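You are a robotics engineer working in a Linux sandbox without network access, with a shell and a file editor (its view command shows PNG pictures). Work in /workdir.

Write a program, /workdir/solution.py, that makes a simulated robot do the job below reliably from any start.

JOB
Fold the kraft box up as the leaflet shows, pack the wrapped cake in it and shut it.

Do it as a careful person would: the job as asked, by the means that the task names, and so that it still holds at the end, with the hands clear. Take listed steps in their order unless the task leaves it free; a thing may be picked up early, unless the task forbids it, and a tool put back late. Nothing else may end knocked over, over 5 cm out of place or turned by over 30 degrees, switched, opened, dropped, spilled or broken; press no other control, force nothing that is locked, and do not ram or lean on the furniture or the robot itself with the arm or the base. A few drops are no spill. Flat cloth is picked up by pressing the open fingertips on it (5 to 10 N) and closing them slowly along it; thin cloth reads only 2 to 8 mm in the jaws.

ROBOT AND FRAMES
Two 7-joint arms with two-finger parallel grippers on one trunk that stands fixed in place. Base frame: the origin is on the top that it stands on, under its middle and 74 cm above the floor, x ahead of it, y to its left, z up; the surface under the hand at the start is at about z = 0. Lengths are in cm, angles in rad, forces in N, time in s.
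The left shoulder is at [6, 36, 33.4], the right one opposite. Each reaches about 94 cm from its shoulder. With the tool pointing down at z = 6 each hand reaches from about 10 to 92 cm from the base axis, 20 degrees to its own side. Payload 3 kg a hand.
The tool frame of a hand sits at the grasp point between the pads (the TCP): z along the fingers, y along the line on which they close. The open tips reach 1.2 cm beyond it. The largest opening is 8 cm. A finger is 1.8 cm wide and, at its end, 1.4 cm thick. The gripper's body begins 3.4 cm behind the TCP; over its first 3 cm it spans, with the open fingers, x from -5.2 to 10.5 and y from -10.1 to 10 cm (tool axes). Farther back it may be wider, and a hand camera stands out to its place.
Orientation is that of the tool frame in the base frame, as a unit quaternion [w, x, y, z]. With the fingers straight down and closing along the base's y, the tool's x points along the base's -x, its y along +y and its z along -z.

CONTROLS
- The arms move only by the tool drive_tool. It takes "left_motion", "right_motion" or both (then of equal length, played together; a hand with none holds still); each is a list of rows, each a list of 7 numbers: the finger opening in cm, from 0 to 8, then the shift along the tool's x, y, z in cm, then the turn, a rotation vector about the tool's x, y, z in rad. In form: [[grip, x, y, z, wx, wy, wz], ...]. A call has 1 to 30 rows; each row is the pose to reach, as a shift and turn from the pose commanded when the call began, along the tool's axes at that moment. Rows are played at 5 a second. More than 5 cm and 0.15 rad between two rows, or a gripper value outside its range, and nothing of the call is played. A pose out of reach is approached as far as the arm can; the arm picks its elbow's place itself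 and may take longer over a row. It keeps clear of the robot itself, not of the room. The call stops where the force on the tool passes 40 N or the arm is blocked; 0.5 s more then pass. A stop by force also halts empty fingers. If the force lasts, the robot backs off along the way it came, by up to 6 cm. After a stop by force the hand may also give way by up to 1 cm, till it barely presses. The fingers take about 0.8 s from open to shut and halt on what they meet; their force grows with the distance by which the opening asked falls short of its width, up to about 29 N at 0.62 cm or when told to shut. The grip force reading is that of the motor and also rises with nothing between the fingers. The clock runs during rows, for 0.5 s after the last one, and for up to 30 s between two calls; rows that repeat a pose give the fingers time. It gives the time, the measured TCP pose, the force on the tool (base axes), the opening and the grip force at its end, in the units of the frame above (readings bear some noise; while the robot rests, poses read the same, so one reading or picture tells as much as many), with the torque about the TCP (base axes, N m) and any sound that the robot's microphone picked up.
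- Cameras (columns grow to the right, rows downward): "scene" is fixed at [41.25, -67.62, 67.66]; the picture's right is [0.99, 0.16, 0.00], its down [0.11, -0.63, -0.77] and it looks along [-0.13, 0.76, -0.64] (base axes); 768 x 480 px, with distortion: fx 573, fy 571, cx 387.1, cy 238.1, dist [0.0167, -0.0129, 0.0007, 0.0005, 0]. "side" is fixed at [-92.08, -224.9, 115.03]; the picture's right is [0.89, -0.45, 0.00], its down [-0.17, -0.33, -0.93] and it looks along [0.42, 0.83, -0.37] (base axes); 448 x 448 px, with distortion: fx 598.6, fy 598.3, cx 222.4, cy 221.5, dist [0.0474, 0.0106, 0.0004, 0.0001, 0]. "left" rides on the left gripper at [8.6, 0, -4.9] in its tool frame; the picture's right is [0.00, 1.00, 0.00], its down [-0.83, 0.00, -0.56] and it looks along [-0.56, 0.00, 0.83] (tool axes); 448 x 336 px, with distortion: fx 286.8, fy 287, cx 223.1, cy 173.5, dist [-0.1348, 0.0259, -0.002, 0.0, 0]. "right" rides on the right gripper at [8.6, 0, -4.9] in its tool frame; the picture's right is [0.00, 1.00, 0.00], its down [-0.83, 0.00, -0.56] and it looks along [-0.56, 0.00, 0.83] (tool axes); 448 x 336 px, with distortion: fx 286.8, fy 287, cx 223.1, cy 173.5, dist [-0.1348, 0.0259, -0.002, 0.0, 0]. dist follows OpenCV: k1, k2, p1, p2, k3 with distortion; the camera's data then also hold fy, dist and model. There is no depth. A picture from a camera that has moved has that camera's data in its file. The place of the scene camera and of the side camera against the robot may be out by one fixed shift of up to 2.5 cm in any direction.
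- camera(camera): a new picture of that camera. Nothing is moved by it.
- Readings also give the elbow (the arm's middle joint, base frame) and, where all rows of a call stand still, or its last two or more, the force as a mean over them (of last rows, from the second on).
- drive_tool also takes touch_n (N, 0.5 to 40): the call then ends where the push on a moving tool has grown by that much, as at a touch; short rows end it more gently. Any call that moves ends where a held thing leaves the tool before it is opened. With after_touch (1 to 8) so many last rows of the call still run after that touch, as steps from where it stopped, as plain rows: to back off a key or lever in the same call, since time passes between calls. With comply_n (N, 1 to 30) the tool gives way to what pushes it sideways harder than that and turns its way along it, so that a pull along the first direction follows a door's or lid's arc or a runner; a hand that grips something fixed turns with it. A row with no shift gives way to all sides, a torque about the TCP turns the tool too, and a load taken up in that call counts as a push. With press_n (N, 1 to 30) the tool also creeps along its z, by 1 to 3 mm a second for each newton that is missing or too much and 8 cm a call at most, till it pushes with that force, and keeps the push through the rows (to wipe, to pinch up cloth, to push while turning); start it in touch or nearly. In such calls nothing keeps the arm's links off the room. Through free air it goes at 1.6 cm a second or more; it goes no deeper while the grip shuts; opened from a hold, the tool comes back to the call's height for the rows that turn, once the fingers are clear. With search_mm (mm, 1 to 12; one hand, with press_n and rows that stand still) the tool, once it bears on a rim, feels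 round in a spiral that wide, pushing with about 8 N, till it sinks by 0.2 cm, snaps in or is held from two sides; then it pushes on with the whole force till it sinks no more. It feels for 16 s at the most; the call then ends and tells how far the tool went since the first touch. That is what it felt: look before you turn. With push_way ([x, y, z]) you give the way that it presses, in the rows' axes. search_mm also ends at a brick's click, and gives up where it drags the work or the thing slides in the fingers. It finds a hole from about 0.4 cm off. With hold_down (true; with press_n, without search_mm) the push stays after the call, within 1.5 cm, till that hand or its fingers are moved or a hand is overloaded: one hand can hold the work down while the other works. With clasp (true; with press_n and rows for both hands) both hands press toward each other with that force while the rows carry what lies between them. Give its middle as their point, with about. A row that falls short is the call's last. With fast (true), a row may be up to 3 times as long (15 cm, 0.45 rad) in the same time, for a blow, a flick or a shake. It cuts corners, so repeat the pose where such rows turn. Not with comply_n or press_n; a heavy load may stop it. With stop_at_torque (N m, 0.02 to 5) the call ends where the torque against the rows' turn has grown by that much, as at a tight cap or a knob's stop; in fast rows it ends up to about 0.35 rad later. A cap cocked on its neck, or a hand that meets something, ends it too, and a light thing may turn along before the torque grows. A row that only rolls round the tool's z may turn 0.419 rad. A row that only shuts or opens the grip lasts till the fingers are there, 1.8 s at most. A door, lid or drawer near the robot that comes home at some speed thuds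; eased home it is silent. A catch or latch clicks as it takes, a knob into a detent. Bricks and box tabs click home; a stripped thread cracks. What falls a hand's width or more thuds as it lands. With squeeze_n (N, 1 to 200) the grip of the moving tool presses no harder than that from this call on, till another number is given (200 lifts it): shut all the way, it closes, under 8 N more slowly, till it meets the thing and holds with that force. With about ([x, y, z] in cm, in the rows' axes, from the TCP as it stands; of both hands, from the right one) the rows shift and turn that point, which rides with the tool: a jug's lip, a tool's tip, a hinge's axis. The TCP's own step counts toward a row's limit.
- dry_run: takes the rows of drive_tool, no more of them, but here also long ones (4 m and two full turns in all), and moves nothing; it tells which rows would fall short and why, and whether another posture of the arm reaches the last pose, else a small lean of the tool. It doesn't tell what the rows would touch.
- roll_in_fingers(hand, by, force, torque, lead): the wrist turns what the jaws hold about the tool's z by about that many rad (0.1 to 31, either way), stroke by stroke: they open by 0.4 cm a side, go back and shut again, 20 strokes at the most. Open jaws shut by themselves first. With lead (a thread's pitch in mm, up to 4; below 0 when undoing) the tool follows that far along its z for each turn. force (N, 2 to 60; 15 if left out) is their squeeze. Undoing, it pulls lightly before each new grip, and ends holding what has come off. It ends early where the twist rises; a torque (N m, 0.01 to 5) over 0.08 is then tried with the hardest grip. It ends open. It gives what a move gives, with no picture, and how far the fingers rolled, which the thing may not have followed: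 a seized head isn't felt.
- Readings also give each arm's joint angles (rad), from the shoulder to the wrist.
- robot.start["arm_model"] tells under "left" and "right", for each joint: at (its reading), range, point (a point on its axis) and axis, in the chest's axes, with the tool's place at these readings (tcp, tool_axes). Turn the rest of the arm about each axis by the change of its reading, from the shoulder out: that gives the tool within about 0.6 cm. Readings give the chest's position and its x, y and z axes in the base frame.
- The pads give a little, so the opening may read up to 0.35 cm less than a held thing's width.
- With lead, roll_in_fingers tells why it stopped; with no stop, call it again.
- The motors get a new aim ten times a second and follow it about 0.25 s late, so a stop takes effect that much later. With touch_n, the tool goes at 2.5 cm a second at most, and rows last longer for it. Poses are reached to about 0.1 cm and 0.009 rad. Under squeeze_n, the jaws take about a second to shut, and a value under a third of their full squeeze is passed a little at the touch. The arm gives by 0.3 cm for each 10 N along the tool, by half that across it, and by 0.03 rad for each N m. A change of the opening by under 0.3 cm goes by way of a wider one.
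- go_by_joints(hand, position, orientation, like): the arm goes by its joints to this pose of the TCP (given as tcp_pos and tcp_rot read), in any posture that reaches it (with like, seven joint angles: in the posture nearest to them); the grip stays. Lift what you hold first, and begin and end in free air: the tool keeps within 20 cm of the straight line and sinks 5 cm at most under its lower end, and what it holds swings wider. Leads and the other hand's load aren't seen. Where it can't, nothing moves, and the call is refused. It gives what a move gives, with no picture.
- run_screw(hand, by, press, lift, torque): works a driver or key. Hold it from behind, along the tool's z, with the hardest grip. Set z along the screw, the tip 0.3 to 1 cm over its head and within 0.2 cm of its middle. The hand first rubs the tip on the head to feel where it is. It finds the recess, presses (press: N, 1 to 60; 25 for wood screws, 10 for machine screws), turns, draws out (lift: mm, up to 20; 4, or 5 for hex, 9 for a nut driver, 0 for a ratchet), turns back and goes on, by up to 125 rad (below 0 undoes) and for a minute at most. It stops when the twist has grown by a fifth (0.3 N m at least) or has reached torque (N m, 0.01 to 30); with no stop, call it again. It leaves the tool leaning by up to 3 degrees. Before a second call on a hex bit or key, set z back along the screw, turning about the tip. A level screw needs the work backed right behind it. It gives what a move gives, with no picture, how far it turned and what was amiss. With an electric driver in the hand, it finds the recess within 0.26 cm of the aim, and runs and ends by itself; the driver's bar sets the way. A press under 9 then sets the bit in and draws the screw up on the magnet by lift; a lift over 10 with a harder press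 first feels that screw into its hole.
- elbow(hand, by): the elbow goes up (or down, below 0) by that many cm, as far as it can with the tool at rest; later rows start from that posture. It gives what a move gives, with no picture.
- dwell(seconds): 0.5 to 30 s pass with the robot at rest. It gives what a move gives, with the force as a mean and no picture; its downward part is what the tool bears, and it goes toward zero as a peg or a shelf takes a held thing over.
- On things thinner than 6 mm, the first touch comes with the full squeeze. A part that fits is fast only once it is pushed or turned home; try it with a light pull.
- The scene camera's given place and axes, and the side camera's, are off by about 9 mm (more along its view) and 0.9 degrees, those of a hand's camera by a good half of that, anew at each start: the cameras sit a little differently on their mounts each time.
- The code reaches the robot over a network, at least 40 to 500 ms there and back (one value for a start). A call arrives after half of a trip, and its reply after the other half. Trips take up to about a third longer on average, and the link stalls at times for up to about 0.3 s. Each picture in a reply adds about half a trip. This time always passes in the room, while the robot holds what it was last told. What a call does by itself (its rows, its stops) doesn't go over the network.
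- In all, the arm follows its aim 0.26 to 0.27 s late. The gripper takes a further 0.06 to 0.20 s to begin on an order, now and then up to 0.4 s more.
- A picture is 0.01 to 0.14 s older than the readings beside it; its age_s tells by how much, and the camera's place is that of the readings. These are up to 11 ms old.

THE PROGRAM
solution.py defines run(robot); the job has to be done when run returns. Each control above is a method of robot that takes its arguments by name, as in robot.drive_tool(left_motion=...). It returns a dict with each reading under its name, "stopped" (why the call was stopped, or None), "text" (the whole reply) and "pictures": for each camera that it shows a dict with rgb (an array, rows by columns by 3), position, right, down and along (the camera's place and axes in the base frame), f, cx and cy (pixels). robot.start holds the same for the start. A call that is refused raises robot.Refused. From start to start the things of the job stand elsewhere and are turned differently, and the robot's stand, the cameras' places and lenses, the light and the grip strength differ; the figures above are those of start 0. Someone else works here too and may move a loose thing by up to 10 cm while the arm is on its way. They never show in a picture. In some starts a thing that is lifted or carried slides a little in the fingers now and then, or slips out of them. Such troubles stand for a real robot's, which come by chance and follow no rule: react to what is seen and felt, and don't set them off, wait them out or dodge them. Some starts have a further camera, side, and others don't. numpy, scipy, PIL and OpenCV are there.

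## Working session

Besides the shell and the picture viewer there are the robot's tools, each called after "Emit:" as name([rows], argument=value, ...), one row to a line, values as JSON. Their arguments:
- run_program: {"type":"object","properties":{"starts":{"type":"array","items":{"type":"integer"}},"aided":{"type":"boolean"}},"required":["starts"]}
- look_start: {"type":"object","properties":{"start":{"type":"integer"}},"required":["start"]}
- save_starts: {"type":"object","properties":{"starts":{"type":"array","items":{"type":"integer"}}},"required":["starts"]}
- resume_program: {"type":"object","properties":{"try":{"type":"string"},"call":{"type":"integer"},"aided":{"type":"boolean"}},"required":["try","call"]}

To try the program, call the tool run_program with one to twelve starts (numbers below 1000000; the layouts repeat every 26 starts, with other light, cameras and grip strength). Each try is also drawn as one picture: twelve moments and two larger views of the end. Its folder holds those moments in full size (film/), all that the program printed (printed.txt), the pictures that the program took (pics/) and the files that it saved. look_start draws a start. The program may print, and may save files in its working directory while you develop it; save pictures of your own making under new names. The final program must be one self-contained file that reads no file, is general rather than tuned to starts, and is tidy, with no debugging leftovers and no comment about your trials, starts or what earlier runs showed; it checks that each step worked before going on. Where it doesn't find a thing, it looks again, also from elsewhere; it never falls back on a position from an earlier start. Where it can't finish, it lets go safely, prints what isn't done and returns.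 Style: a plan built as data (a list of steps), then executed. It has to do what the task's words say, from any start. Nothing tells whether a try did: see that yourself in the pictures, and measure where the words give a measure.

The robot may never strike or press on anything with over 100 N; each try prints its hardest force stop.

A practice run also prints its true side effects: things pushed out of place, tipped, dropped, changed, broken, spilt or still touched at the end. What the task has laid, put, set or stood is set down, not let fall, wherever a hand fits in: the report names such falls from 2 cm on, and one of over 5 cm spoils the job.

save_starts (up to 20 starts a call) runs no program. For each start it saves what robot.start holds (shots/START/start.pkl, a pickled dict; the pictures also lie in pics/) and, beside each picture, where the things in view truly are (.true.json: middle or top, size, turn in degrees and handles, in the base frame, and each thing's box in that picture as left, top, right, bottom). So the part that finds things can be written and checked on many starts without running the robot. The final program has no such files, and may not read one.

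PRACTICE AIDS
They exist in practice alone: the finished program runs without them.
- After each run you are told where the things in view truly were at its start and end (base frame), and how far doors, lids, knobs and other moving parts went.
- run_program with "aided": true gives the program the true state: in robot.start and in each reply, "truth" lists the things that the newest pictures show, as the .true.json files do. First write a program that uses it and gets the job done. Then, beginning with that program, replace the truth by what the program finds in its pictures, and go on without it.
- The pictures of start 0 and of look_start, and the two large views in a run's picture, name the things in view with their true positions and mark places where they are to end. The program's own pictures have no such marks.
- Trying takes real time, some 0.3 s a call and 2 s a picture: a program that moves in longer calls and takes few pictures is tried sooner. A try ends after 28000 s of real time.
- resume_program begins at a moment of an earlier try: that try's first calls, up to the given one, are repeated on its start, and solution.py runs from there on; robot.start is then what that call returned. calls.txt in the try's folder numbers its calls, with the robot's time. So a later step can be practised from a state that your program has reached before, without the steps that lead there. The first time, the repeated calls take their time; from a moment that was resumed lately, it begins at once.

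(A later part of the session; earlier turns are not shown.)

```bash
cd /workdir; cat src/d_plan.py
```

```text
# ---------------------------------------------------------------- where and how to work

AMPLE, SCANT = 2.2, -0.5
SHELF_DEPTH, SHELF_HEIGHT, TABLE_END = 24, 74, 69
NUDGES = np.array([(0, 0, 0), (0, -1.3, 0), (0.7, -0.5, 0.02), (-0.7, -0.5, -0.02), (0, 0.5, 0)])
NO_CARD = cKDTree(-99 * UP[None])


def park_way(hand):
    return vec(32, 48 * SIDE[hand], 36), tool(-UP, -EU), 8


def grasps_in(state):
    """The ways to hold the box: by an upright flap that a hand can get at, else by pressing on it."""
    found = []
    for flap, ways in PINCHES.items():
        if state.get(flap, 0) > 35:
            points = card_points(state)
            found += [(flap, *way) for way in ways if hand_gap(pinch_path(state, (flap, *way))[0], points) > 0]
    return found or PRESSES


def can_slide(state, grasp):
    """The loaded box is too heavy to be led by its lid."""
    return grasp[0] == 'front' or 'cake' not in state


def key_frames(moves, first):
    """The pairs of hand poses that a fold passes through, the most different first; a parked hand is left out."""
    now, frames = dict(first), []
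    for _, paths, _ in moves:
        for ways in zip(*paths.values()):
            now.update(zip(paths, ways))
            frames.append(dict(now))
    marks = np.array([[np.r_[f[r][0], 12 * f[r][1].ravel()] if r in f else np.full(12, 99.0) for r in ('work', 'hold')]
                      for f in frames])
    chosen, far = [], norm(marks - marks[0], axis=-1).max(-1) % 200 + 1e3
    while far.max() > 2.5:
        chosen.append(far.argmax())
        far = np.minimum(far, norm(marks - marks[chosen[-1]], axis=-1).max(-1))
    return [frames[i] for i in chosen]


class Room:
    """What stands about on the table, and how much room that leaves to the card and the arms (cm)."""

    def __init__(self, low=(-44, -66), high=(58, 66), edges=None, things=()):
        """low, high: the walls; edges: the table's along x, once it has been seen; things: name -> (place, size)."""
        self.low, self.high, self.edges, self.things = vec(*low), vec(*high), edges, dict(things)
        self.parked = {h: posture(h, *park_way(h)[:2])[2] for h in SIDE}

    def without_cake(self):
        return Room(self.low, self.high, self.edges, {k: v for k, v in self.things.items() if k != 'cake'})

    def things_gap(self, P):
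        """Distance of points to the walls, a shelf along them and the things; an unseen table may bear tall things anywhere."""
        x, y = (np.minimum(P[..., i] - self.low[i], self.high[i] - P[..., i]) for i in (0, 1))
        d = np.minimum(np.minimum(x, y), np.maximum(x - SHELF_DEPTH, SHELF_HEIGHT - P[..., 2]))
        for name, (place, size) in self.things.items():
            d = np.minimum(d, block_gap(P, place, size, sloped=name == 'leaflet'))
        return d if self.edges else np.minimum(d, P[..., 2] - LEAFLET[2])

    def on_table(self, places, points):
        x, y, _ = np.moveaxis(placed(places, points), -1, 0)
        return np.minimum.reduce([x - self.edges[0], self.edges[1] - x, TABLE_END - abs(y)]).min(-1)

    def card_room(self, places, points):
        room = np.empty(len(places))
        for i in range(0, len(places), 2000):
            P = placed(places[i:i + 2000], points)
            room[i:i + 2000] = np.minimum(self.things_gap(P).min(-1), body_gap(P[:, points[:, 2] > 0.5]).min(-1, initial=99) + 0.5)
        return 0.6 + 0.8 * room

    def clearance(self, hand, S):
        """Distance of an arm's spheres to the robot's body and the things."""
        return (np.minimum(body_gap(S, SIDE[hand]), self.things_gap(S)) - RADII)[..., :-2].min(-1)

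    def arm_room(self, hand, p, R):
        q, spare, S = posture(hand, p, R)
        return np.minimum(spare, self.clearance(hand, S)), S, q

    def frame_room(self, places, ways):
        """Room for hands whose waypoints are given in the box frame; a hand without one is parked."""
        room, spheres = np.full(len(places), np.inf), dict(self.parked)
        for hand, (p, R, _) in ways.items():
            mine, spheres[hand], _ = self.arm_room(hand, *posed(places, p, R))
            room = np.minimum(room, mine)
        live = room > -1
        left, right = (S[live] if S.ndim == 3 else S for S in spheres.values())
        room[live] = np.minimum(room[live], arm_gap(left, right, RADII + SWAY))
        return room

    def entry_room(self, places, state, hand, grasp):
        """Room for a hand on its way into a grasp."""
        first = press_way(*grasp) if grasp in PRESSES else pinch_path(state, grasp)[0]
        return np.minimum(*(self.arm_room(hand, *posed(places, *way[:2]))[0] for way in (first, backed(first, 7))))

    def exit_room(self, places, state):
        """Room for the best of the grasps by which the box could be moved on."""
        return np.max([np.minimum(self.frame_room(places, {hand: grasp_way(state, grasp)}),
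                                  self.entry_room(places, state, hand, grasp))
                       for hand, grasp in product(SIDE, grasps_in(state)) if can_slide(state, grasp)], 0)

    def fold_room(self, places, room, job, worker, state, least=SCANT):
        """Room for a fold at each place; room is what the card alone has there."""
        hands = {'work': worker, 'hold': OTHER[worker]}
        room = np.minimum.reduce([room, self.on_table(places, job['ground']),
                                  *(-self.on_table(places, point[None]) for point in job['void'])])
        for frame in key_frames(job['moves'], {'hold': grasp_way(state, job['grasp'])} if job['grasp'] else {}):
            live = np.flatnonzero(room > least)
            if len(live):
                ways = {hands[role]: way for role, way in frame.items()}
                room[live] = np.minimum(room[live], self.frame_room(places[live], ways))
        return room

    def rehearse(self, places, job, worker, state):
        """Room for a fold at each place, in the postures that the arms come into as they follow their tools."""
        hands, room = {'work': worker, 'hold': OTHER[worker]}, np.full(len(places), np.inf)
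        at, q, spheres = {}, {}, dict(self.parked)
        first = [move('enter', hold=grasp_way(state, job['grasp']))] if job['grasp'] else []
        for kind, paths, _ in first + job['moves']:
            for ways in zip(*paths.values()):
                for hand, way in zip(map(hands.get, paths), ways):
                    if kind in ('enter', 'travel'):
                        q[hand] = posture(hand, *posed(places, *way[:2]))[0]
                    else:
                        for p, R, _ in between(at[hand], way, strides(at[hand], way, 4, 0.2)):
                            q[hand] = follow(hand, q[hand], *posed(places, p, R))
                    at[hand], spheres[hand] = way, forward(hand, q[hand])[2]
                    room = np.minimum.reduce([room, spare_reach(q[hand]), self.clearance(hand, spheres[hand])])
                room = np.minimum(room, arm_gap(*spheres.values(), RADII + SWAY))
        return room

    def steady_room(self, places, job, worker, state):
        """The rehearsed room at each place; less where a small error in the place would cost much of it."""
        near = places[:, None] + NUDGES @ np.swapaxes(yawed(places[:, 2]), 1, 2)
        room = self.rehearse(near.reshape(-1, 3), job, worker, state).reshape(len(places), -1)
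        return (room + 1.4 * NUDGES.any(1)).min(1)

    def cake_access(self, places, points):
        """Room that the card leaves to a hand that is to pick the cake up."""
        if 'cake' not in self.things:
            return np.inf
        cake, P = self.things['cake'][0], placed(places, points)
        grip = best_grip(self.without_cake(), NO_CARD, cake, SIDE, True)[2]
        beside = cKDTree(placed(cake, hand_bodies(cake_ways(grip)))).query(P, distance_upper_bound=8)[0].min(-1) - 4
        return np.minimum(beside, 0.4 * (norm((P - cake)[..., :2], axis=-1).min(-1) - 9))


def shortfall(room):
    return np.maximum(AMPLE - room, 0) ** 2


class Routes:
    """The cheapest ways to slide the card from its place to any other, with changes of grasp."""

    def __init__(self, room, place, state, held, shunned=()):
        """held: the present grasp; shunned: grasps and folds that have failed."""
        self.room, self.state, self.shunned, self.flat = room, state, shunned, grasps_in(state) == PRESSES
        self.points = card_points(state)
        self.grasps = list(product(SIDE, grasps_in(state)))
        self.least = min(0.3, self.card_room(place[None])[0] - 0.7)
        steps = np.arange(-4, 41, 2.0) + place[0] % 2, np.arange(-31, 31, 2.0) + (place[1] + 1) % 2
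        grid = np.stack(np.meshgrid(*steps, place[2] + rad(np.arange(0, 10 if self.flat else 360, 10)), indexing='ij'), -1)
        self.places = grid.reshape(-1, 3)
        self.start = np.argmin(norm(self.places - place, axis=1))
        self.places[self.start] = place
        n, card = len(self.places), self.card_room(self.places)
        live = np.flatnonzero(card > self.least)
        index = np.arange(n).reshape(grid.shape[:3])
        a = np.r_[index[1:].ravel(), index[:, 1:].ravel(), index.ravel()]
        b = np.r_[index[:-1].ravel(), index[:, :-1].ravel(), np.roll(index, 1, 2).ravel()]
        rows, columns, costs = [], [], []
        for k, grasp in enumerate(self.grasps, 1):
            arm = np.full(n, -np.inf)
            arm[live] = self.grasp_room(self.places[live], grasp)
            good, cost = arm > 0.3, 0.2 + 0.1 * shortfall(np.maximum(np.minimum(arm, card), -5))
            link, takes = good[a] & good[b] & can_slide(state, grasp[1]), np.flatnonzero(good)
            takes = takes[room.entry_room(self.places[takes], state, *grasp) > 0]
            rows += [k * n + a[link], takes]
            columns += [k * n + b[link], k * n + takes]
            costs += [(cost[a] + cost[b])[link] / 2, 3 + 5 * cost[takes] + 15 * shunned.count(grasp)]
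        first = self.start + (n * self.layer(held) if held in self.grasps else 0)
        graph = sparse.csr_matrix((np.hstack([9, *costs]), (np.hstack([first, *rows]), np.hstack([self.start, *columns]))),
                                  shape=(n * (len(self.grasps) + 1),) * 2)
        cost, self.before = dijkstra(graph, False, first, return_predecessors=True)
        self.cost = cost.reshape(-1, n)

    def card_room(self, places):
        ground = np.pad(rect(-3, 3, -3, 9 if self.flat else 3), ((0, 0), (0, 1)))
        return np.minimum(self.room.card_room(places, self.points), self.room.on_table(places, ground))

    def grasp_room(self, places, grasp):
        way = grasp_way(self.state, grasp[1])
        room = self.room.frame_room(places, {grasp[0]: way})
        return np.minimum(room, self.room.on_table(places, way[0][None]) - 4) if self.flat else room

    def layer(self, grasp):
        return 1 + self.grasps.index(grasp) if grasp else 0

    def legs(self, goal, grasp):
        """The way to a place as a list of (grasp, places), with needless corners cut."""
        n, nodes = len(self.places), [self.layer(grasp) * len(self.places) + goal]
        while self.before[nodes[-1]] >= 0:
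            nodes.append(self.before[nodes[-1]])
        return [(self.grasps[k - 1], self.straightened(self.grasps[k - 1], self.places[[i % n for i in run]]))
                for k, run in groupby(nodes[::-1], lambda i: i // n) if k]

    def straightened(self, grasp, places):
        def room(P):
            return np.minimum(self.card_room(P), self.grasp_room(P, grasp))

        places[:, 2] = np.unwrap(places[:, 2])
        had, path, i = np.minimum(room(places), AMPLE), [places[:1]], 0
        while i < len(places) - 1:
            for j in range(len(places) - 1, i, -1):
                line = np.linspace(places[i], places[j], 2 + int(norm((places[j] - places[i]) * [1, 1, 16]) / 1.5))[1:]
                if j == i + 1 or room(line).min() > had[i:j + 1].min() - 0.2:
                    break
            path.append(line)
            i = j
        return np.concatenate(path)


def choose(routes, jobs, reluctance=1, favoured=SIDE):
    """The variant of a fold, the working hand and the place that leave most room for least sliding about."""
    def price(live, spare):
        return np.where(spare > SCANT, effort[live] + 6 * shortfall(spare), np.inf)

    best, room, cards = (np.inf,), routes.room, {}
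    reached = np.flatnonzero(np.isfinite(routes.cost).any(0))
    places = routes.places[reached]
    for job, worker in product(jobs, SIDE):
        key, grasp = repr(job['states']), (OTHER[worker], job['grasp']) if job['grasp'] else None
        if grasp and grasp not in routes.grasps:
            continue
        if key not in cards:
            cards[key] = room.card_room(places, card_points(*job['states']))
            if 'cake' in job['after'] or routes.flat:
                cards[key] = np.minimum(cards[key], room.exit_room(places, {**routes.state, **job['after']}) - 1)
            if 'cake' in job['after']:
                cards[key] = np.minimum(cards[key], room.cake_access(places, routes.points))
        effort = reluctance * (routes.cost[routes.layer(grasp), reached] + 60 * (worker not in favoured))
        effort += 15 * routes.shunned.count((worker, job['choice']))
        live = np.flatnonzero(price(..., cards[key]) < best[0])
        if not len(live):
            continue
        spare = room.fold_room(places[live], cards[key][live], job, worker, routes.state)
        cost = price(live, spare)
        few = np.argsort(cost)[:min(60, (cost < best[0]).sum())]
        if len(few):
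            live, spare = live[few], np.minimum(spare[few], room.steady_room(places[live[few]], job, worker, routes.state))
            cost = price(live, spare)
            if cost.min() < best[0]:
                best = cost.min(), job, worker, grasp, reached[live[cost.argmin()]], spare[cost.argmin()]
    if len(best) == 1:
        raise Failed('there is no place with room for it')
    _, job, worker, grasp, goal, spare = best
    return job, worker, routes.legs(goal, grasp), spare


def detours(hand, ends, count, random):
    """Postures to pass through between two others: drawn back or up from either, and high over the way between."""
    share = np.r_[np.arange(count) % 2, random.random(count)][:, None]
    p, R, _ = forward(hand, ends[0] + share * (ends[1] - ends[0]))
    up = random.random((count, 1))
    p[:count] += random.uniform(2, 15, (count, 1)) * (up * UP - (1 - up) * R[:count, :, 2]) + random.normal(0, 1.5, (count, 3))
    p[count:] += random.normal(0, 10, (count, 3)) + 10 * UP
    R[count::2] = yawed(random.uniform(-np.pi, np.pi, len(R[count::2]))) @ tool(-UP, EU)
    q = np.r_[posture(hand, p, R)[0], ends[np.arange(count) % 2] + random.normal(0, 0.25, (count, 7))]
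    return q[spare_reach(q) > 0]


def clear_way(hand, ends, gaps, random, direct=True):
    """Postures from one end to the other, joined by straight runs in joint space that keep clear of everything.

    gaps(q) gives the arm's distance to each kind of obstacle; close to an end it may be as small as it is there."""
    def free(q):
        far = norm((q[:, None] - ends) * ARM_LEVER, axis=-1, keepdims=True)
        return (gaps(q) > np.minimum(want, (had - 0.2 + slope * far).min(1))).all(-1)

    had = gaps(ends)
    for want, slope, count in ((4, 0.2, 20), (2.5, 0.15, 30), (2, 0.1, 50), (1.2, 0.05, 80), (0.6, 0.02, 120)):
        stops = detours(hand, ends, count, random)
        nodes, checked = np.r_[ends, stops[free(stops)]], set()
        lengths = norm((nodes[:, None] - nodes) * ARM_LEVER, axis=-1) + 20
        lengths[0, 1] = lengths[1, 0] = lengths[0, 1] * direct
        for _ in range(5 * count):
            before, path = dijkstra(lengths, indices=1, return_predecessors=True)[1], [0]
            while before[path[-1]] >= 0:
                path.append(before[path[-1]])
            if len(path) == 1:
                break
            for i, j in zip(path, path[1:]):
                if (i, j) not in checked and not free(np.linspace(nodes[i], nodes[j], int(lengths[i, j] / 2))).all():
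                    lengths[i, j] = lengths[j, i] = 0
                    break
                checked.add((i, j))
            else:
                return nodes[path]
    raise Blocked('there is no clear way for an arm')


def doorstep(hand, q, gaps):
    """A posture with more room about it than q, from which the tool can be driven straight to where it is at q."""
    p, R, _ = forward(hand, q[None])
    ways = unit(np.array([way for way in product((-1, 0, 1), repeat=3) if any(way)]))
    Q, free, least, best = np.tile(q, (len(ways), 1)), True, np.minimum(gaps(q[None]), 2) - 0.2, (-np.inf, q)
    for distance in range(2, 13, 2):
        Q = follow(hand, Q, p + distance * ways, R)
        room, miss = gaps(Q), norm(forward(hand, Q)[0] - p - distance * ways, axis=1)
        free &= (room > least).all(1) & (spare_reach(Q) > 0) & (miss < 0.2)
        worth = np.where(free, np.minimum(room.min(1), 5) - 0.1 * distance, -np.inf)
        if worth.max() > best[0]:
            best = worth.max(), Q[worth.argmax()]
    return best[1]


def hops(hand, a, b):
    """Postures that cut a run in joint space into hops that take the tool little off the straight line."""
    p = forward(hand, np.linspace(a, b, 9))[0]
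    if norm(p - np.linspace(p[0], p[-1], 9), axis=1).max() < 12 and p[:, 2].min() > p[[0, -1], 2].min() - 3.5:
        return [b]
    return hops(hand, a, (a + b) / 2) + hops(hand, (a + b) / 2, b)


def headroom(card, places):
    """How far the card keeps off the space above the cake and the fingers beside it, at each of the cake's places."""
    return cKDTree(card.data[:, :2]).query(placed(places, ring(6, 6.3, 0))[..., :2])[0].min(-1) - 1.5


def cake_ways(grip):
    """The poses of a hand on its way to a grip, in the cake's frame; after a skew grip the cake is turned square to the jaws."""
    first, skew = cake_grip(*grip), vec(0, 0, rad(grip[3]))
    turned = [(*posed(skew, p, R), opening) for p, R, opening in (first, cake_grip(*grip[:3]))]
    return [first, backed(first, 3.5), backed(first, 7), *turned * bool(grip[3])]


def hand_bodies(ways):
    return np.concatenate([p + HAND[2:, :3] @ R.T for p, R, _ in ways])


def cake_room(room, card, hand, places, grip):
    """Room for a hand that has a grip on the cake, at each of the cake's places."""
    ways = cake_ways(grip)
    body, radii = hand_bodies(ways), np.tile(HAND[2:, 3], len(ways))
    near = np.minimum(card.query(placed(places, body))[0], body[:, 2] + 0.5) - radii
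    return np.minimum.reduce([near.min(-1), *(room.frame_room(places, {hand: way}) for way in ways[:1] + ways[2:])])


def best_grip(room, card, place, hands, slanted):
    """The grip that picks the cake up with most room; a slanted one will do only to shift it."""
    grips = product((0, 2, -2, 3.5, -3.5), BOTH, range(-36, 37, 6), (0, 12, -12, 20, -20)) if slanted else product([0], BOTH, [0], [0])
    options = []
    for hand, grip in product(hands, list(grips)):
        spare = cake_room(room, card, hand, place[None], grip)[0]
        options.append((6 * shortfall(spare) + grip[0] ** 2 / 3 + abs(grip[2]) / 20 + abs(grip[3]) / 4, spare, hand, grip))
    return min(options)[1:]


def resting_place(room, card, place, first, grip, second):
    """A free place on the way to the box where one hand can set the cake down from a slanted grip and a hand can take it upright."""
    steps = np.arange(-30, 61, 2.5), np.arange(-80, 81, 2.5), place[2] + rad(np.arange(-180, 180, 20))
    places = np.stack(np.meshgrid(*steps), -1).reshape(-1, 3)
    rim = np.pad(around(rect(-4.2, 4.2, -6.3, 6.3), 4.2), ((0, 0), (0, 1)), constant_values=1)
    places = places[room.on_table(places, rim) > 2]
    P = placed(places, rim)
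    free = np.minimum(np.minimum(room.things_gap(P), body_gap(P) - 2).min(-1), headroom(card, places))
    places, free = places[free > 1], free[free > 1]
    upright = np.maximum(*(cake_room(room, card, second, places, (0, flip, 0, 0)) for flip in BOTH))
    spare = np.minimum.reduce([free, upright - 1, cake_room(room, card, first, places, (*grip[:3], 0))])
    if spare.max(initial=-1) < 0:
        return None
    way = norm((places - place) * [1, 1, 8], axis=1) + 0.6 * card.query(places * [1, 1, 0])[0] + 150 * (places[:, 0] < 4)
    return places[np.argmin(6 * shortfall(spare) + 0.1 * way)]
```

```bash
cd /workdir; cat src/a_geo.py src/b_arm.py src/e_rig.py
```

```text
import re
from contextlib import suppress
from functools import partial
from itertools import dropwhile, groupby, product

import cv2
import numpy as np
from scipy import ndimage, optimize, sparse
from scipy.linalg import block_diag
from scipy.sparse.csgraph import dijkstra
from scipy.spatial import cKDTree
from scipy.spatial.transform import Rotation

rad, norm = np.radians, np.linalg.norm
EU, EV, UP = np.eye(3)
SIDE = {'left': 1, 'right': -1}
OTHER = {'left': 'right', 'right': 'left'}


class Failed(Exception):
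    """A step did not do what it should."""


class Blocked(Failed):
    """There is no room for a move."""


class Refused(Failed):
    """The robot did not take a call."""


# ---------------------------------------------------------------- geometry

def vec(*x):
    return np.array(x, float)


def unit(v):
    return v / np.maximum(norm(v, axis=-1, keepdims=True), 1e-9)


def dot(a, b):
    return (a * b).sum(-1, keepdims=True)


def cos(degrees):
    return np.cos(rad(degrees))


def sin(degrees):
    return np.sin(rad(degrees))


def wrap(angle):
    return (angle + np.pi) % (2 * np.pi) - np.pi


def turn(rotvec):
    return Rotation.from_rotvec(rotvec).as_matrix()


def rotvec(R):
    return Rotation.from_matrix(R).as_rotvec()


def yawed(yaw):
    c, s, o = np.cos(yaw), np.sin(yaw), np.zeros_like(yaw)
    return np.stack([c, -s, o, s, c, o, o, o, o + 1], -1).reshape(np.shape(yaw) + (3, 3))


def tool(z, x):
    """Tool axes with the fingers along z and the camera on the side of x."""
    z = unit(np.asarray(z, float))
    x = unit(x - z * (x @ z))
    return np.c_[x, np.cross(z, x), z]


def placed(place, points):
    """Points of a thing that stands at place (x, y, yaw), in the base frame; place may be an array."""
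    return points @ np.swapaxes(yawed(place[..., 2]), -1, -2) + (place * [1, 1, 0])[..., None, :]


def posed(place, p, R):
    """A tool pose given in the frame of a thing at place, in the base frame."""
    Z = yawed(place[..., 2])
    return Z @ p + place * [1, 1, 0], Z @ R


def strides(a, b, step, angle=0.14):
    """The number of steps that the way from one waypoint (position, axes, opening) to another takes."""
    return max(1, int(np.ceil(max(norm(b[0] - a[0]) / step, norm(rotvec(a[1].T @ b[1])) / angle) - 1e-6)))


def between(a, b, count):
    """Waypoints in even steps from one waypoint to another."""
    spin, shares = rotvec(a[1].T @ b[1]), np.arange(1, count + 1) / count
    return [(a[0] + k * (b[0] - a[0]), a[1] @ turn(k * spin), a[2] + k * (b[2] - a[2])) for k in shares]


def apart(a, b):
    """How far two places of the box are from each other, at about its walls."""
    return norm([*(a - b)[:2], 12 * wrap(a[2] - b[2])])


def around(corners, step):
    """Points along a closed outline, at most step apart."""
    corners = np.asarray(corners, float)
    return np.concatenate([np.linspace(a, b, int(np.ceil(norm(b - a) / step)), endpoint=False)
                           for a, b in zip(corners, np.roll(corners, -1, 0))])


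def rect(u0, u1, v0, v1):
    return [(u0, v0), (u1, v0), (u1, v1), (u0, v1)]


# ---------------------------------------------------------------- the card
# Box frame: the middle of the base, u to the right, v toward the lid, z up.

CARD = 0.2
HALF_U, HALF_V, WALL = 8.58, 6.1, 7.18
EAR_U, TOP, INNER = 8.33, 0.48, 7.0
LID_V, LID, WING_U, WING, TUCK = HALF_V + WALL, 11.97, 7.75, 6.35, 6.6
TRAY, CAKE, LEAFLET = vec(13, 19, 1.2), vec(5.6, 12.5, 4.6), vec(42, 19.3, 26.5)
CAKE_GRIP, TRAY_FLOOR = 4.15, 0.4


def cut_panels():
    """Each panel of the flat blank: its parent, a point on its crease, its way out, its outline."""
    tuck_v, top_u = LID_V + LID, HALF_U + WALL
    tuck = [(7.35, 0), (7.35, 4.9), (6.8, 6.15), (5.5, TUCK + 0.1)]
    panels = {
        'base': (None, None, None, rect(-HALF_U, HALF_U, -HALF_V, HALF_V)),
        'front': ('base', -HALF_V * EV, -EV, rect(-EAR_U, EAR_U, -LID_V, -HALF_V)),
        'back': ('base', HALF_V * EV, EV, rect(-EAR_U, EAR_U, HALF_V, LID_V)),
        'lid': ('back', LID_V * EV, EV, rect(-WING_U, WING_U, LID_V, tuck_v)),
        'tuck': ('lid', tuck_v * EV, EV, [(s * u, tuck_v + v) for s in (1, -1) for u, v in tuck[::s]])}
    ear = [(EAR_U, 6.3), (14, 6.3), (14, 11.5), (11.7, 12.9), (EAR_U, 13.1)]
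    wing = [(WING_U, 13.5), (10, 14.1), (12, 15.6), (14.15, 18.4), (14.15, 22.5), (WING_U, 24.9)]
    inner = [(top_u + TOP + u, v) for u, v in ((0, -5.9), (INNER, -5.55), (INNER, 5.55), (0, 5.9))]
    for s in (1, -1):
        for name, parent, crease, outline in (
                ('front ear', 'front', EAR_U, [(u, -v) for u, v in ear]),
                ('back ear', 'back', EAR_U, ear),
                ('wing', 'lid', WING_U, wing),
                ('outer', 'base', HALF_U, rect(HALF_U, top_u, -HALF_V, HALF_V)),
                ('top', ('outer', s), top_u, rect(top_u, top_u + TOP, -HALF_V, HALF_V)),
                ('inner', ('top', s), top_u + TOP, inner)):
            panels[name, s] = (parent, s * crease * EU, s * EU, [(s * u, v) for u, v in outline])
    return panels


PANELS = cut_panels()


def hinged(angles):
    """Turn and shift of every panel from its flat place, for crease angles in degrees."""
    frames = {}
    for name, (parent, crease, way, _) in PANELS.items():
        R, t = np.eye(3), CARD / 2 * UP
        if parent:
            R, t = frames[parent]
            bend = turn(np.cross(way, UP) * rad(angles.get(name, 0)))
            R, t = R @ bend, t + R @ (crease - bend @ crease)
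        frames[name] = R, t
    return frames


def folded(angles):
    """Corners of every panel in the box frame."""
    return {name: np.pad(PANELS[name][3], ((0, 0), (0, 1))) @ R.T + t for name, (R, t) in hinged(angles).items()}


def card_points(*states):
    """Points along the card's edges, in all of the given states of its creases."""
    points = np.concatenate([around(c, 2.5) for angles in states for c in folded(angles).values()])
    return points[np.unique(np.round(points / 2.0), axis=0, return_index=True)[1]]


# ---------------------------------------------------------------- the arms

HAND = np.array(
    [(0, 0, 0, 1.6), (0, 0, -2.6, 2.4)]
    + [(0, y, z, 3.0) for y in (-7.4, -3.7, 0, 3.7, 7.4) for z in (-6.2, -9)] + [(0, y, -11.6, 3.0) for y in (-6.2, 6.2)]
    + [(-3.6, 0, -6.6, 2.4), (5, 0, -8, 1.9), (7.4, 0, -7.3, 1.9), (9.7, 0, -6.6, 2.1)]
    + [(0, 0, -14, 4.6), (0, 0, -18, 4.6), (0, 0, -22, 4.9), (0, 0, -25, 5.5)])
RADII = np.r_[HAND[:, 3], 4.8, 5.4, 6.2, 5.6, 5.2, 6.5, 6.5, 6.5, 7, 6.5, 6.5]
SWAY = np.r_[0.5 + 0 * HAND[:, 3], 0.5, 0.5, 0.5, 0.6, 0.7, 1, 1, 1.2, 1.2, 1, 0.7]
LOWEST, HIGHEST = vec(-2.8, -1.65, -2.8, 0.75, -2.75, -0.5, -3.54), vec(2.8, 1.65, 2.8, 3.03, 2.75, 3, 1.97)
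LEVER, ARM_LEVER = vec(10, 10, 10, 30, 10, 15, 15), vec(55, 55, 35, 45, 25, 25, 11)
LINKS = np.array([(0, 0, 0), (0, 0, 0), (0, 0, 31.6), (8.25, 0, 0), (-8.25, 0, 38.4), (0, 0, 0), (-8.8, 0, 10.7)])


def shoulder(hand):
    return vec(6, 36 * SIDE[hand], 33.4)


def cover(hand, p, R, elbow, wrist, fore, y6):
    """Centres of the spheres that cover an arm; fore runs along the forearm and y6 along the wrist's hinge."""
    S, mid, bulge = shoulder(hand), wrist - 22 * fore, -SIDE[hand] * y6
    links = [(p - 20.7 * R[..., 2] + wrist) / 2, wrist, *(wrist + (8 - k / 12) * bulge - k * fore for k in (0, 6, 12)),
             mid, (2 * mid + elbow) / 3, (mid + 2 * elbow) / 3, elbow, (2 * elbow + S) / 3, (elbow + 2 * S) / 3]
    return np.concatenate([p[..., None, :] + HAND[:, :3] @ np.swapaxes(R, -1, -2), np.stack(links, -2)], -2)


def linked(hand, q):
    """Tool poses for rows of joint angles, and each joint's place, frame and axis."""
    p, R, joints = shoulder(hand), np.eye(3), []
    for i, link in enumerate(LINKS):
        axis = EV if i % 2 else -SIDE[hand] * UP
        p, R = p + R @ link, R @ turn(q[:, i:i + 1] * axis)
        joints.append((p, R, R @ axis))
    return p + 10 * R[..., 2], R, joints


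def forward(hand, q):
    """Tool poses and covering spheres for rows of joint angles."""
    p, R, joints = linked(hand, q)
    return p, R, cover(hand, p, R, joints[3][0], joints[4][0], joints[4][1][..., 2], joints[4][1][..., 1])


def follow(hand, q, p, R):
    """Rows of joint angles after the tool has been driven to poses close by: the arm takes the least change of its joints."""
    for _ in range(2):
        at, axes, joints = linked(hand, q)
        J = np.stack([np.c_[np.cross(axis, at - point) / 100, axis] for point, _, axis in joints], -1)
        miss = np.c_[(p - at) / 100, rotvec(R @ np.swapaxes(axes, 1, 2))]
        q = q + dot(np.swapaxes(J, 1, 2), np.linalg.solve(J @ np.swapaxes(J, 1, 2) + 1e-5 * np.eye(6), miss[..., None]).swapaxes(1, 2))[..., 0]
    return q


def spun(v, axis, angle):
    along = dot(v, axis) * axis
    return along + np.cos(angle) * (v - along) + np.sin(angle) * np.cross(axis, v)


def spare_reach(q):
    """How far joint angles are from the ends of their ranges, roughly in cm at the tool."""
    return np.minimum((q - LOWEST) * LEVER, (HIGHEST - q) * LEVER).min(-1)


def posture(hand, p, R):
    """The elbow-up posture for tool poses: joint angles, spare reach, spheres."""
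    s, S, x, z = SIDE[hand], shoulder(hand), R[..., 0], R[..., 2]
    a, b = np.hypot(31.6, 8.25), np.hypot(38.4, 8.25)
    lead_a, lead_b = np.arctan2(8.25, 31.6), np.arctan2(8.25, 38.4)
    flange = p - 20.7 * z
    offset = ahead = unit(np.cross(z, np.cross(UP, flange - S)))
    aside = np.cross(ahead, z)
    for last in (False, False, False, True):
        wrist = flange - 8.8 * offset
        d = wrist - S
        out, D = unit(d * [1, 1, 0]), np.clip(norm(d, axis=-1, keepdims=True), 8, 71.5)
        q2 = np.arctan2(dot(d, out), d[..., 2:]) - np.arccos((a * a + D * D - b * b) / (2 * a * D)) - lead_a
        q4 = np.pi + lead_a + lead_b - np.arccos((a * a + b * b - D * D) / (2 * a * b))
        fore = out * np.sin(q2 + q4) + UP * np.cos(q2 + q4)
        if not last:
            u, v = dot(fore, ahead), dot(fore, aside)
            offset = unit(v * aside + ahead * (u + (0.3 - np.minimum(u, 0)) * np.maximum(1 - (v / 0.4) ** 2, 0)))
    line, y6 = unit(d), np.cross(offset, z)
    level = dot(fore, line) * dot(line, y6)
    u, v = dot(fore, y6) - level, dot(np.cross(line, fore), y6)
    share = -level / np.maximum(np.hypot(u, v), 1e-9)
    swing = np.arctan2(v, u) - np.copysign(np.arccos(np.clip(share, -1, 1)), v)
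    fore, y4, upper, bent = (spun(w, line, swing) for w in (
        fore, np.cross(UP, out), *(out * np.sin(k) + UP * np.cos(k) for k in (q2, q2 + lead_a))))
    y2 = unit(np.cross(UP, upper + 1e-6 * out))
    y2 = y2 * np.copysign(1, dot(y2, y4))
    q = np.concatenate([
        s * np.arctan2(y2[..., :1], y2[..., 1:2]), np.arctan2(dot(upper, np.cross(y2, UP)), upper[..., 2:]),
        -s * np.arctan2(dot(y4, np.cross(upper, y2)), dot(y4, y2)), q4,
        -s * np.arctan2(dot(y6, np.cross(fore, y4)), dot(y6, y4)), np.arctan2(dot(fore, offset), dot(fore, z)),
        wrap(-s * np.arctan2(dot(x, y6), -dot(x, offset)) + 0.785) - 0.785], -1)
    spare = np.minimum.reduce([spare_reach(q), 10 * (1 - abs(swing[..., 0])), 20 * (0.97 - abs(share[..., 0]))])
    return q, spare, cover(hand, p, R, S + a * bent, wrist, fore, y6)


def arm_gap(P, Q, radii=RADII):
    """Least gap between two arms' spheres."""
    d = (P * P).sum(-1)[..., :, None] + (Q * Q).sum(-1)[..., None, :] - 2 * P @ np.swapaxes(Q, -1, -2)
    return (np.sqrt(np.maximum(d, 0)) - radii[:, None] - radii).min((-1, -2))


def body_gap(P, own=0):
    """Distance of points to the robot's mast and columns; an arm, on side own, is kept further off their feet."""
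    def post(back, front, side, top, radius):
        return np.sqrt((x - np.clip(x, back, front)) ** 2 + (y - side) ** 2 + np.maximum(z - top, 0) ** 2) - radius

    x, y, z = P[..., 0], P[..., 1], P[..., 2]
    d = np.minimum(post(-8, -0.5, 0, 6.4, 5.6), post(3.2 - 0.4 * z, 0.75 - 0.14 * z, 0, z, np.interp(z, [10, 32], [3.3, 1.1])))
    for s in (1, -1):
        d = np.minimum(d, post(-1, 6, 36 * s, 12, 11.3 if own else 9.3))
        if s != own:
            r = np.hypot(x - 6, y - 36 * s)
            d = np.minimum(d, np.minimum(np.maximum(r - 7.5, z - 33), np.hypot(r, z - 33.4) - 14.8))
    return d


def block_gap(P, place, size, sloped=False):
    """Distance of points to a block on the table; a sloped one leans back along its y."""
    X = (P - place * [1, 1, 0]) @ yawed(place[2])
    u, v, w = abs(X[..., 0]) - size[0] / 2, abs(X[..., 1]) - size[1] / 2, X[..., 2] - size[2]
    d = np.sqrt(np.maximum(u, 0) ** 2 + np.maximum(v, 0) ** 2 + np.maximum(w, 0) ** 2)
    d = d + np.minimum(np.maximum(np.maximum(u, v), w), 0)
    return np.maximum(d, 0.46 * X[..., 2] - 0.89 * (X[..., 1] + size[1] / 2)) if sloped else d


# ---------------------------------------------------------------- driving the robot

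class Rig:
    """The robot's controls, with absolute waypoints in the base frame."""

    def __init__(self, robot):
        self.robot, self.last, self.clicks = robot, robot.start, 0
        self.aim = {hand: self.measured(hand) for hand in SIDE}

    def call(self, control, **arguments):
        try:
            reply = getattr(self.robot, control)(**arguments)
        except self.robot.Refused as refusal:
            DEBUG.log('   refused', control, str(refusal)[:200])
            raise Refused(str(refusal)) from None
        if 'left_tcp_pos' in reply:
            self.last = reply
        self.clicks += str(reply.get('heard', '')).count('click')
        DEBUG.reply(reply)
        return reply

    def reading(self, hand, name):
        return np.array(self.last[f'{hand}_{name}'], float)

    def measured(self, hand):
        R = Rotation.from_quat(np.roll(self.reading(hand, 'tcp_rot'), -1)).as_matrix()
        return self.reading(hand, 'tcp_pos'), R, float(np.clip(self.reading(hand, 'gripper_width'), 0, 8))

    def spheres(self, hand):
        return forward(hand, self.reading(hand, 'joint angles')[None])[2][0]

    def resync(self, hand):
        """Count further moves from where the hand really is."""
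        self.aim[hand] = *self.measured(hand)[:2], self.aim[hand][2]

    def play(self, paths, step=4.0, **options):
        """Move hands through waypoints; tells whether they came to the end."""
        rows, at = {hand: [] for hand in paths}, {hand: self.aim[hand] for hand in paths}
        for ways in zip(*paths.values()):
            count = max(strides(at[hand], way, step) for hand, way in zip(paths, ways))
            for hand, way in zip(paths, ways):
                rows[hand] += between(at[hand], way, count)
                at[hand] = way
        done = 0
        while done < len(rows[hand]):
            motions, part = {}, {hand: rows[hand][done:done + 30] for hand in paths}
            for hand in paths:
                p0, R0, _ = self.aim[hand]
                motions[hand + '_motion'] = [np.r_[np.clip(g, 0, 8), R0.T @ (p - p0), rotvec(R0.T @ R)].tolist()
                                             for p, R, g in part[hand]]
            reply = self.call('drive_tool', **motions, **options)
            self.aim.update({hand: part[hand][-1] for hand in paths})
            DEBUG.motion(self, motions, options)
            miss = max(norm(self.measured(hand)[0] - self.aim[hand][0]) for hand in paths)
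            if not reply['stopped'] and ('out of reach' not in reply['text'] or miss < 0.3):
                done += 30
                continue
            for hand in paths:
                self.resync(hand)
            slipped = re.search(r'row (\d+).*left the tool', reply['stopped'] or '')
            if not slipped:
                return False
            rest = {hand: rows[hand][done + int(slipped[1]) - 1:] for hand in paths}
            return self.play(rest, step, **options)
        return True

    def go(self, paths, **options):
        if not self.play(paths, **options):
            raise Failed('a hand was stopped on its way')

    def settle(self, hand, way):
        """Reach a waypoint in free air as exactly as the readings allow."""
        for _ in range(3):
            self.resync(hand)
            self.go({hand: [way, way]})
            miss = abs(self.measured(hand)[0] - way[0])
            if miss.max() < 0.05 and miss[2] < 0.025:
                break
        self.resync(hand)

    def jump(self, hand, q):
        """Go to a posture by the joints."""
        p, R, _ = forward(hand, q[None])
        reply = self.call('go_by_joints', hand=hand, position=p[0].tolist(), like=q.tolist(),
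                          orientation=np.roll(Rotation.from_matrix(R[0]).as_quat(), 1).tolist())
        self.resync(hand)
        if reply['stopped']:
            raise Failed('an arm was stopped on its way')

    def mend_posture(self, hand):
        """Bring the elbow back to where the plans take it to be, in steps that leave the tool in its place."""
        p, R, _ = self.aim[hand]
        (goal, spare, spheres), q = posture(hand, p, R), self.reading(hand, 'joint angles')
        bow = norm(forward(hand, np.array([q + goal]) / 2)[0] - p)
        if spare > 0 and bow < 5 and norm(spheres - self.spheres(hand), axis=1).max() > 2:
            DEBUG.log('   mend %.1f bow %.1f' % (norm(spheres - self.spheres(hand), axis=1).max(), bow), (goal - q).round(2))
            with suppress(Refused):
                for stop in follow(hand, np.linspace(q, goal, 2 + int(np.sqrt(bow / 0.35)))[1:], p, R):
                    self.jump(hand, stop)
```

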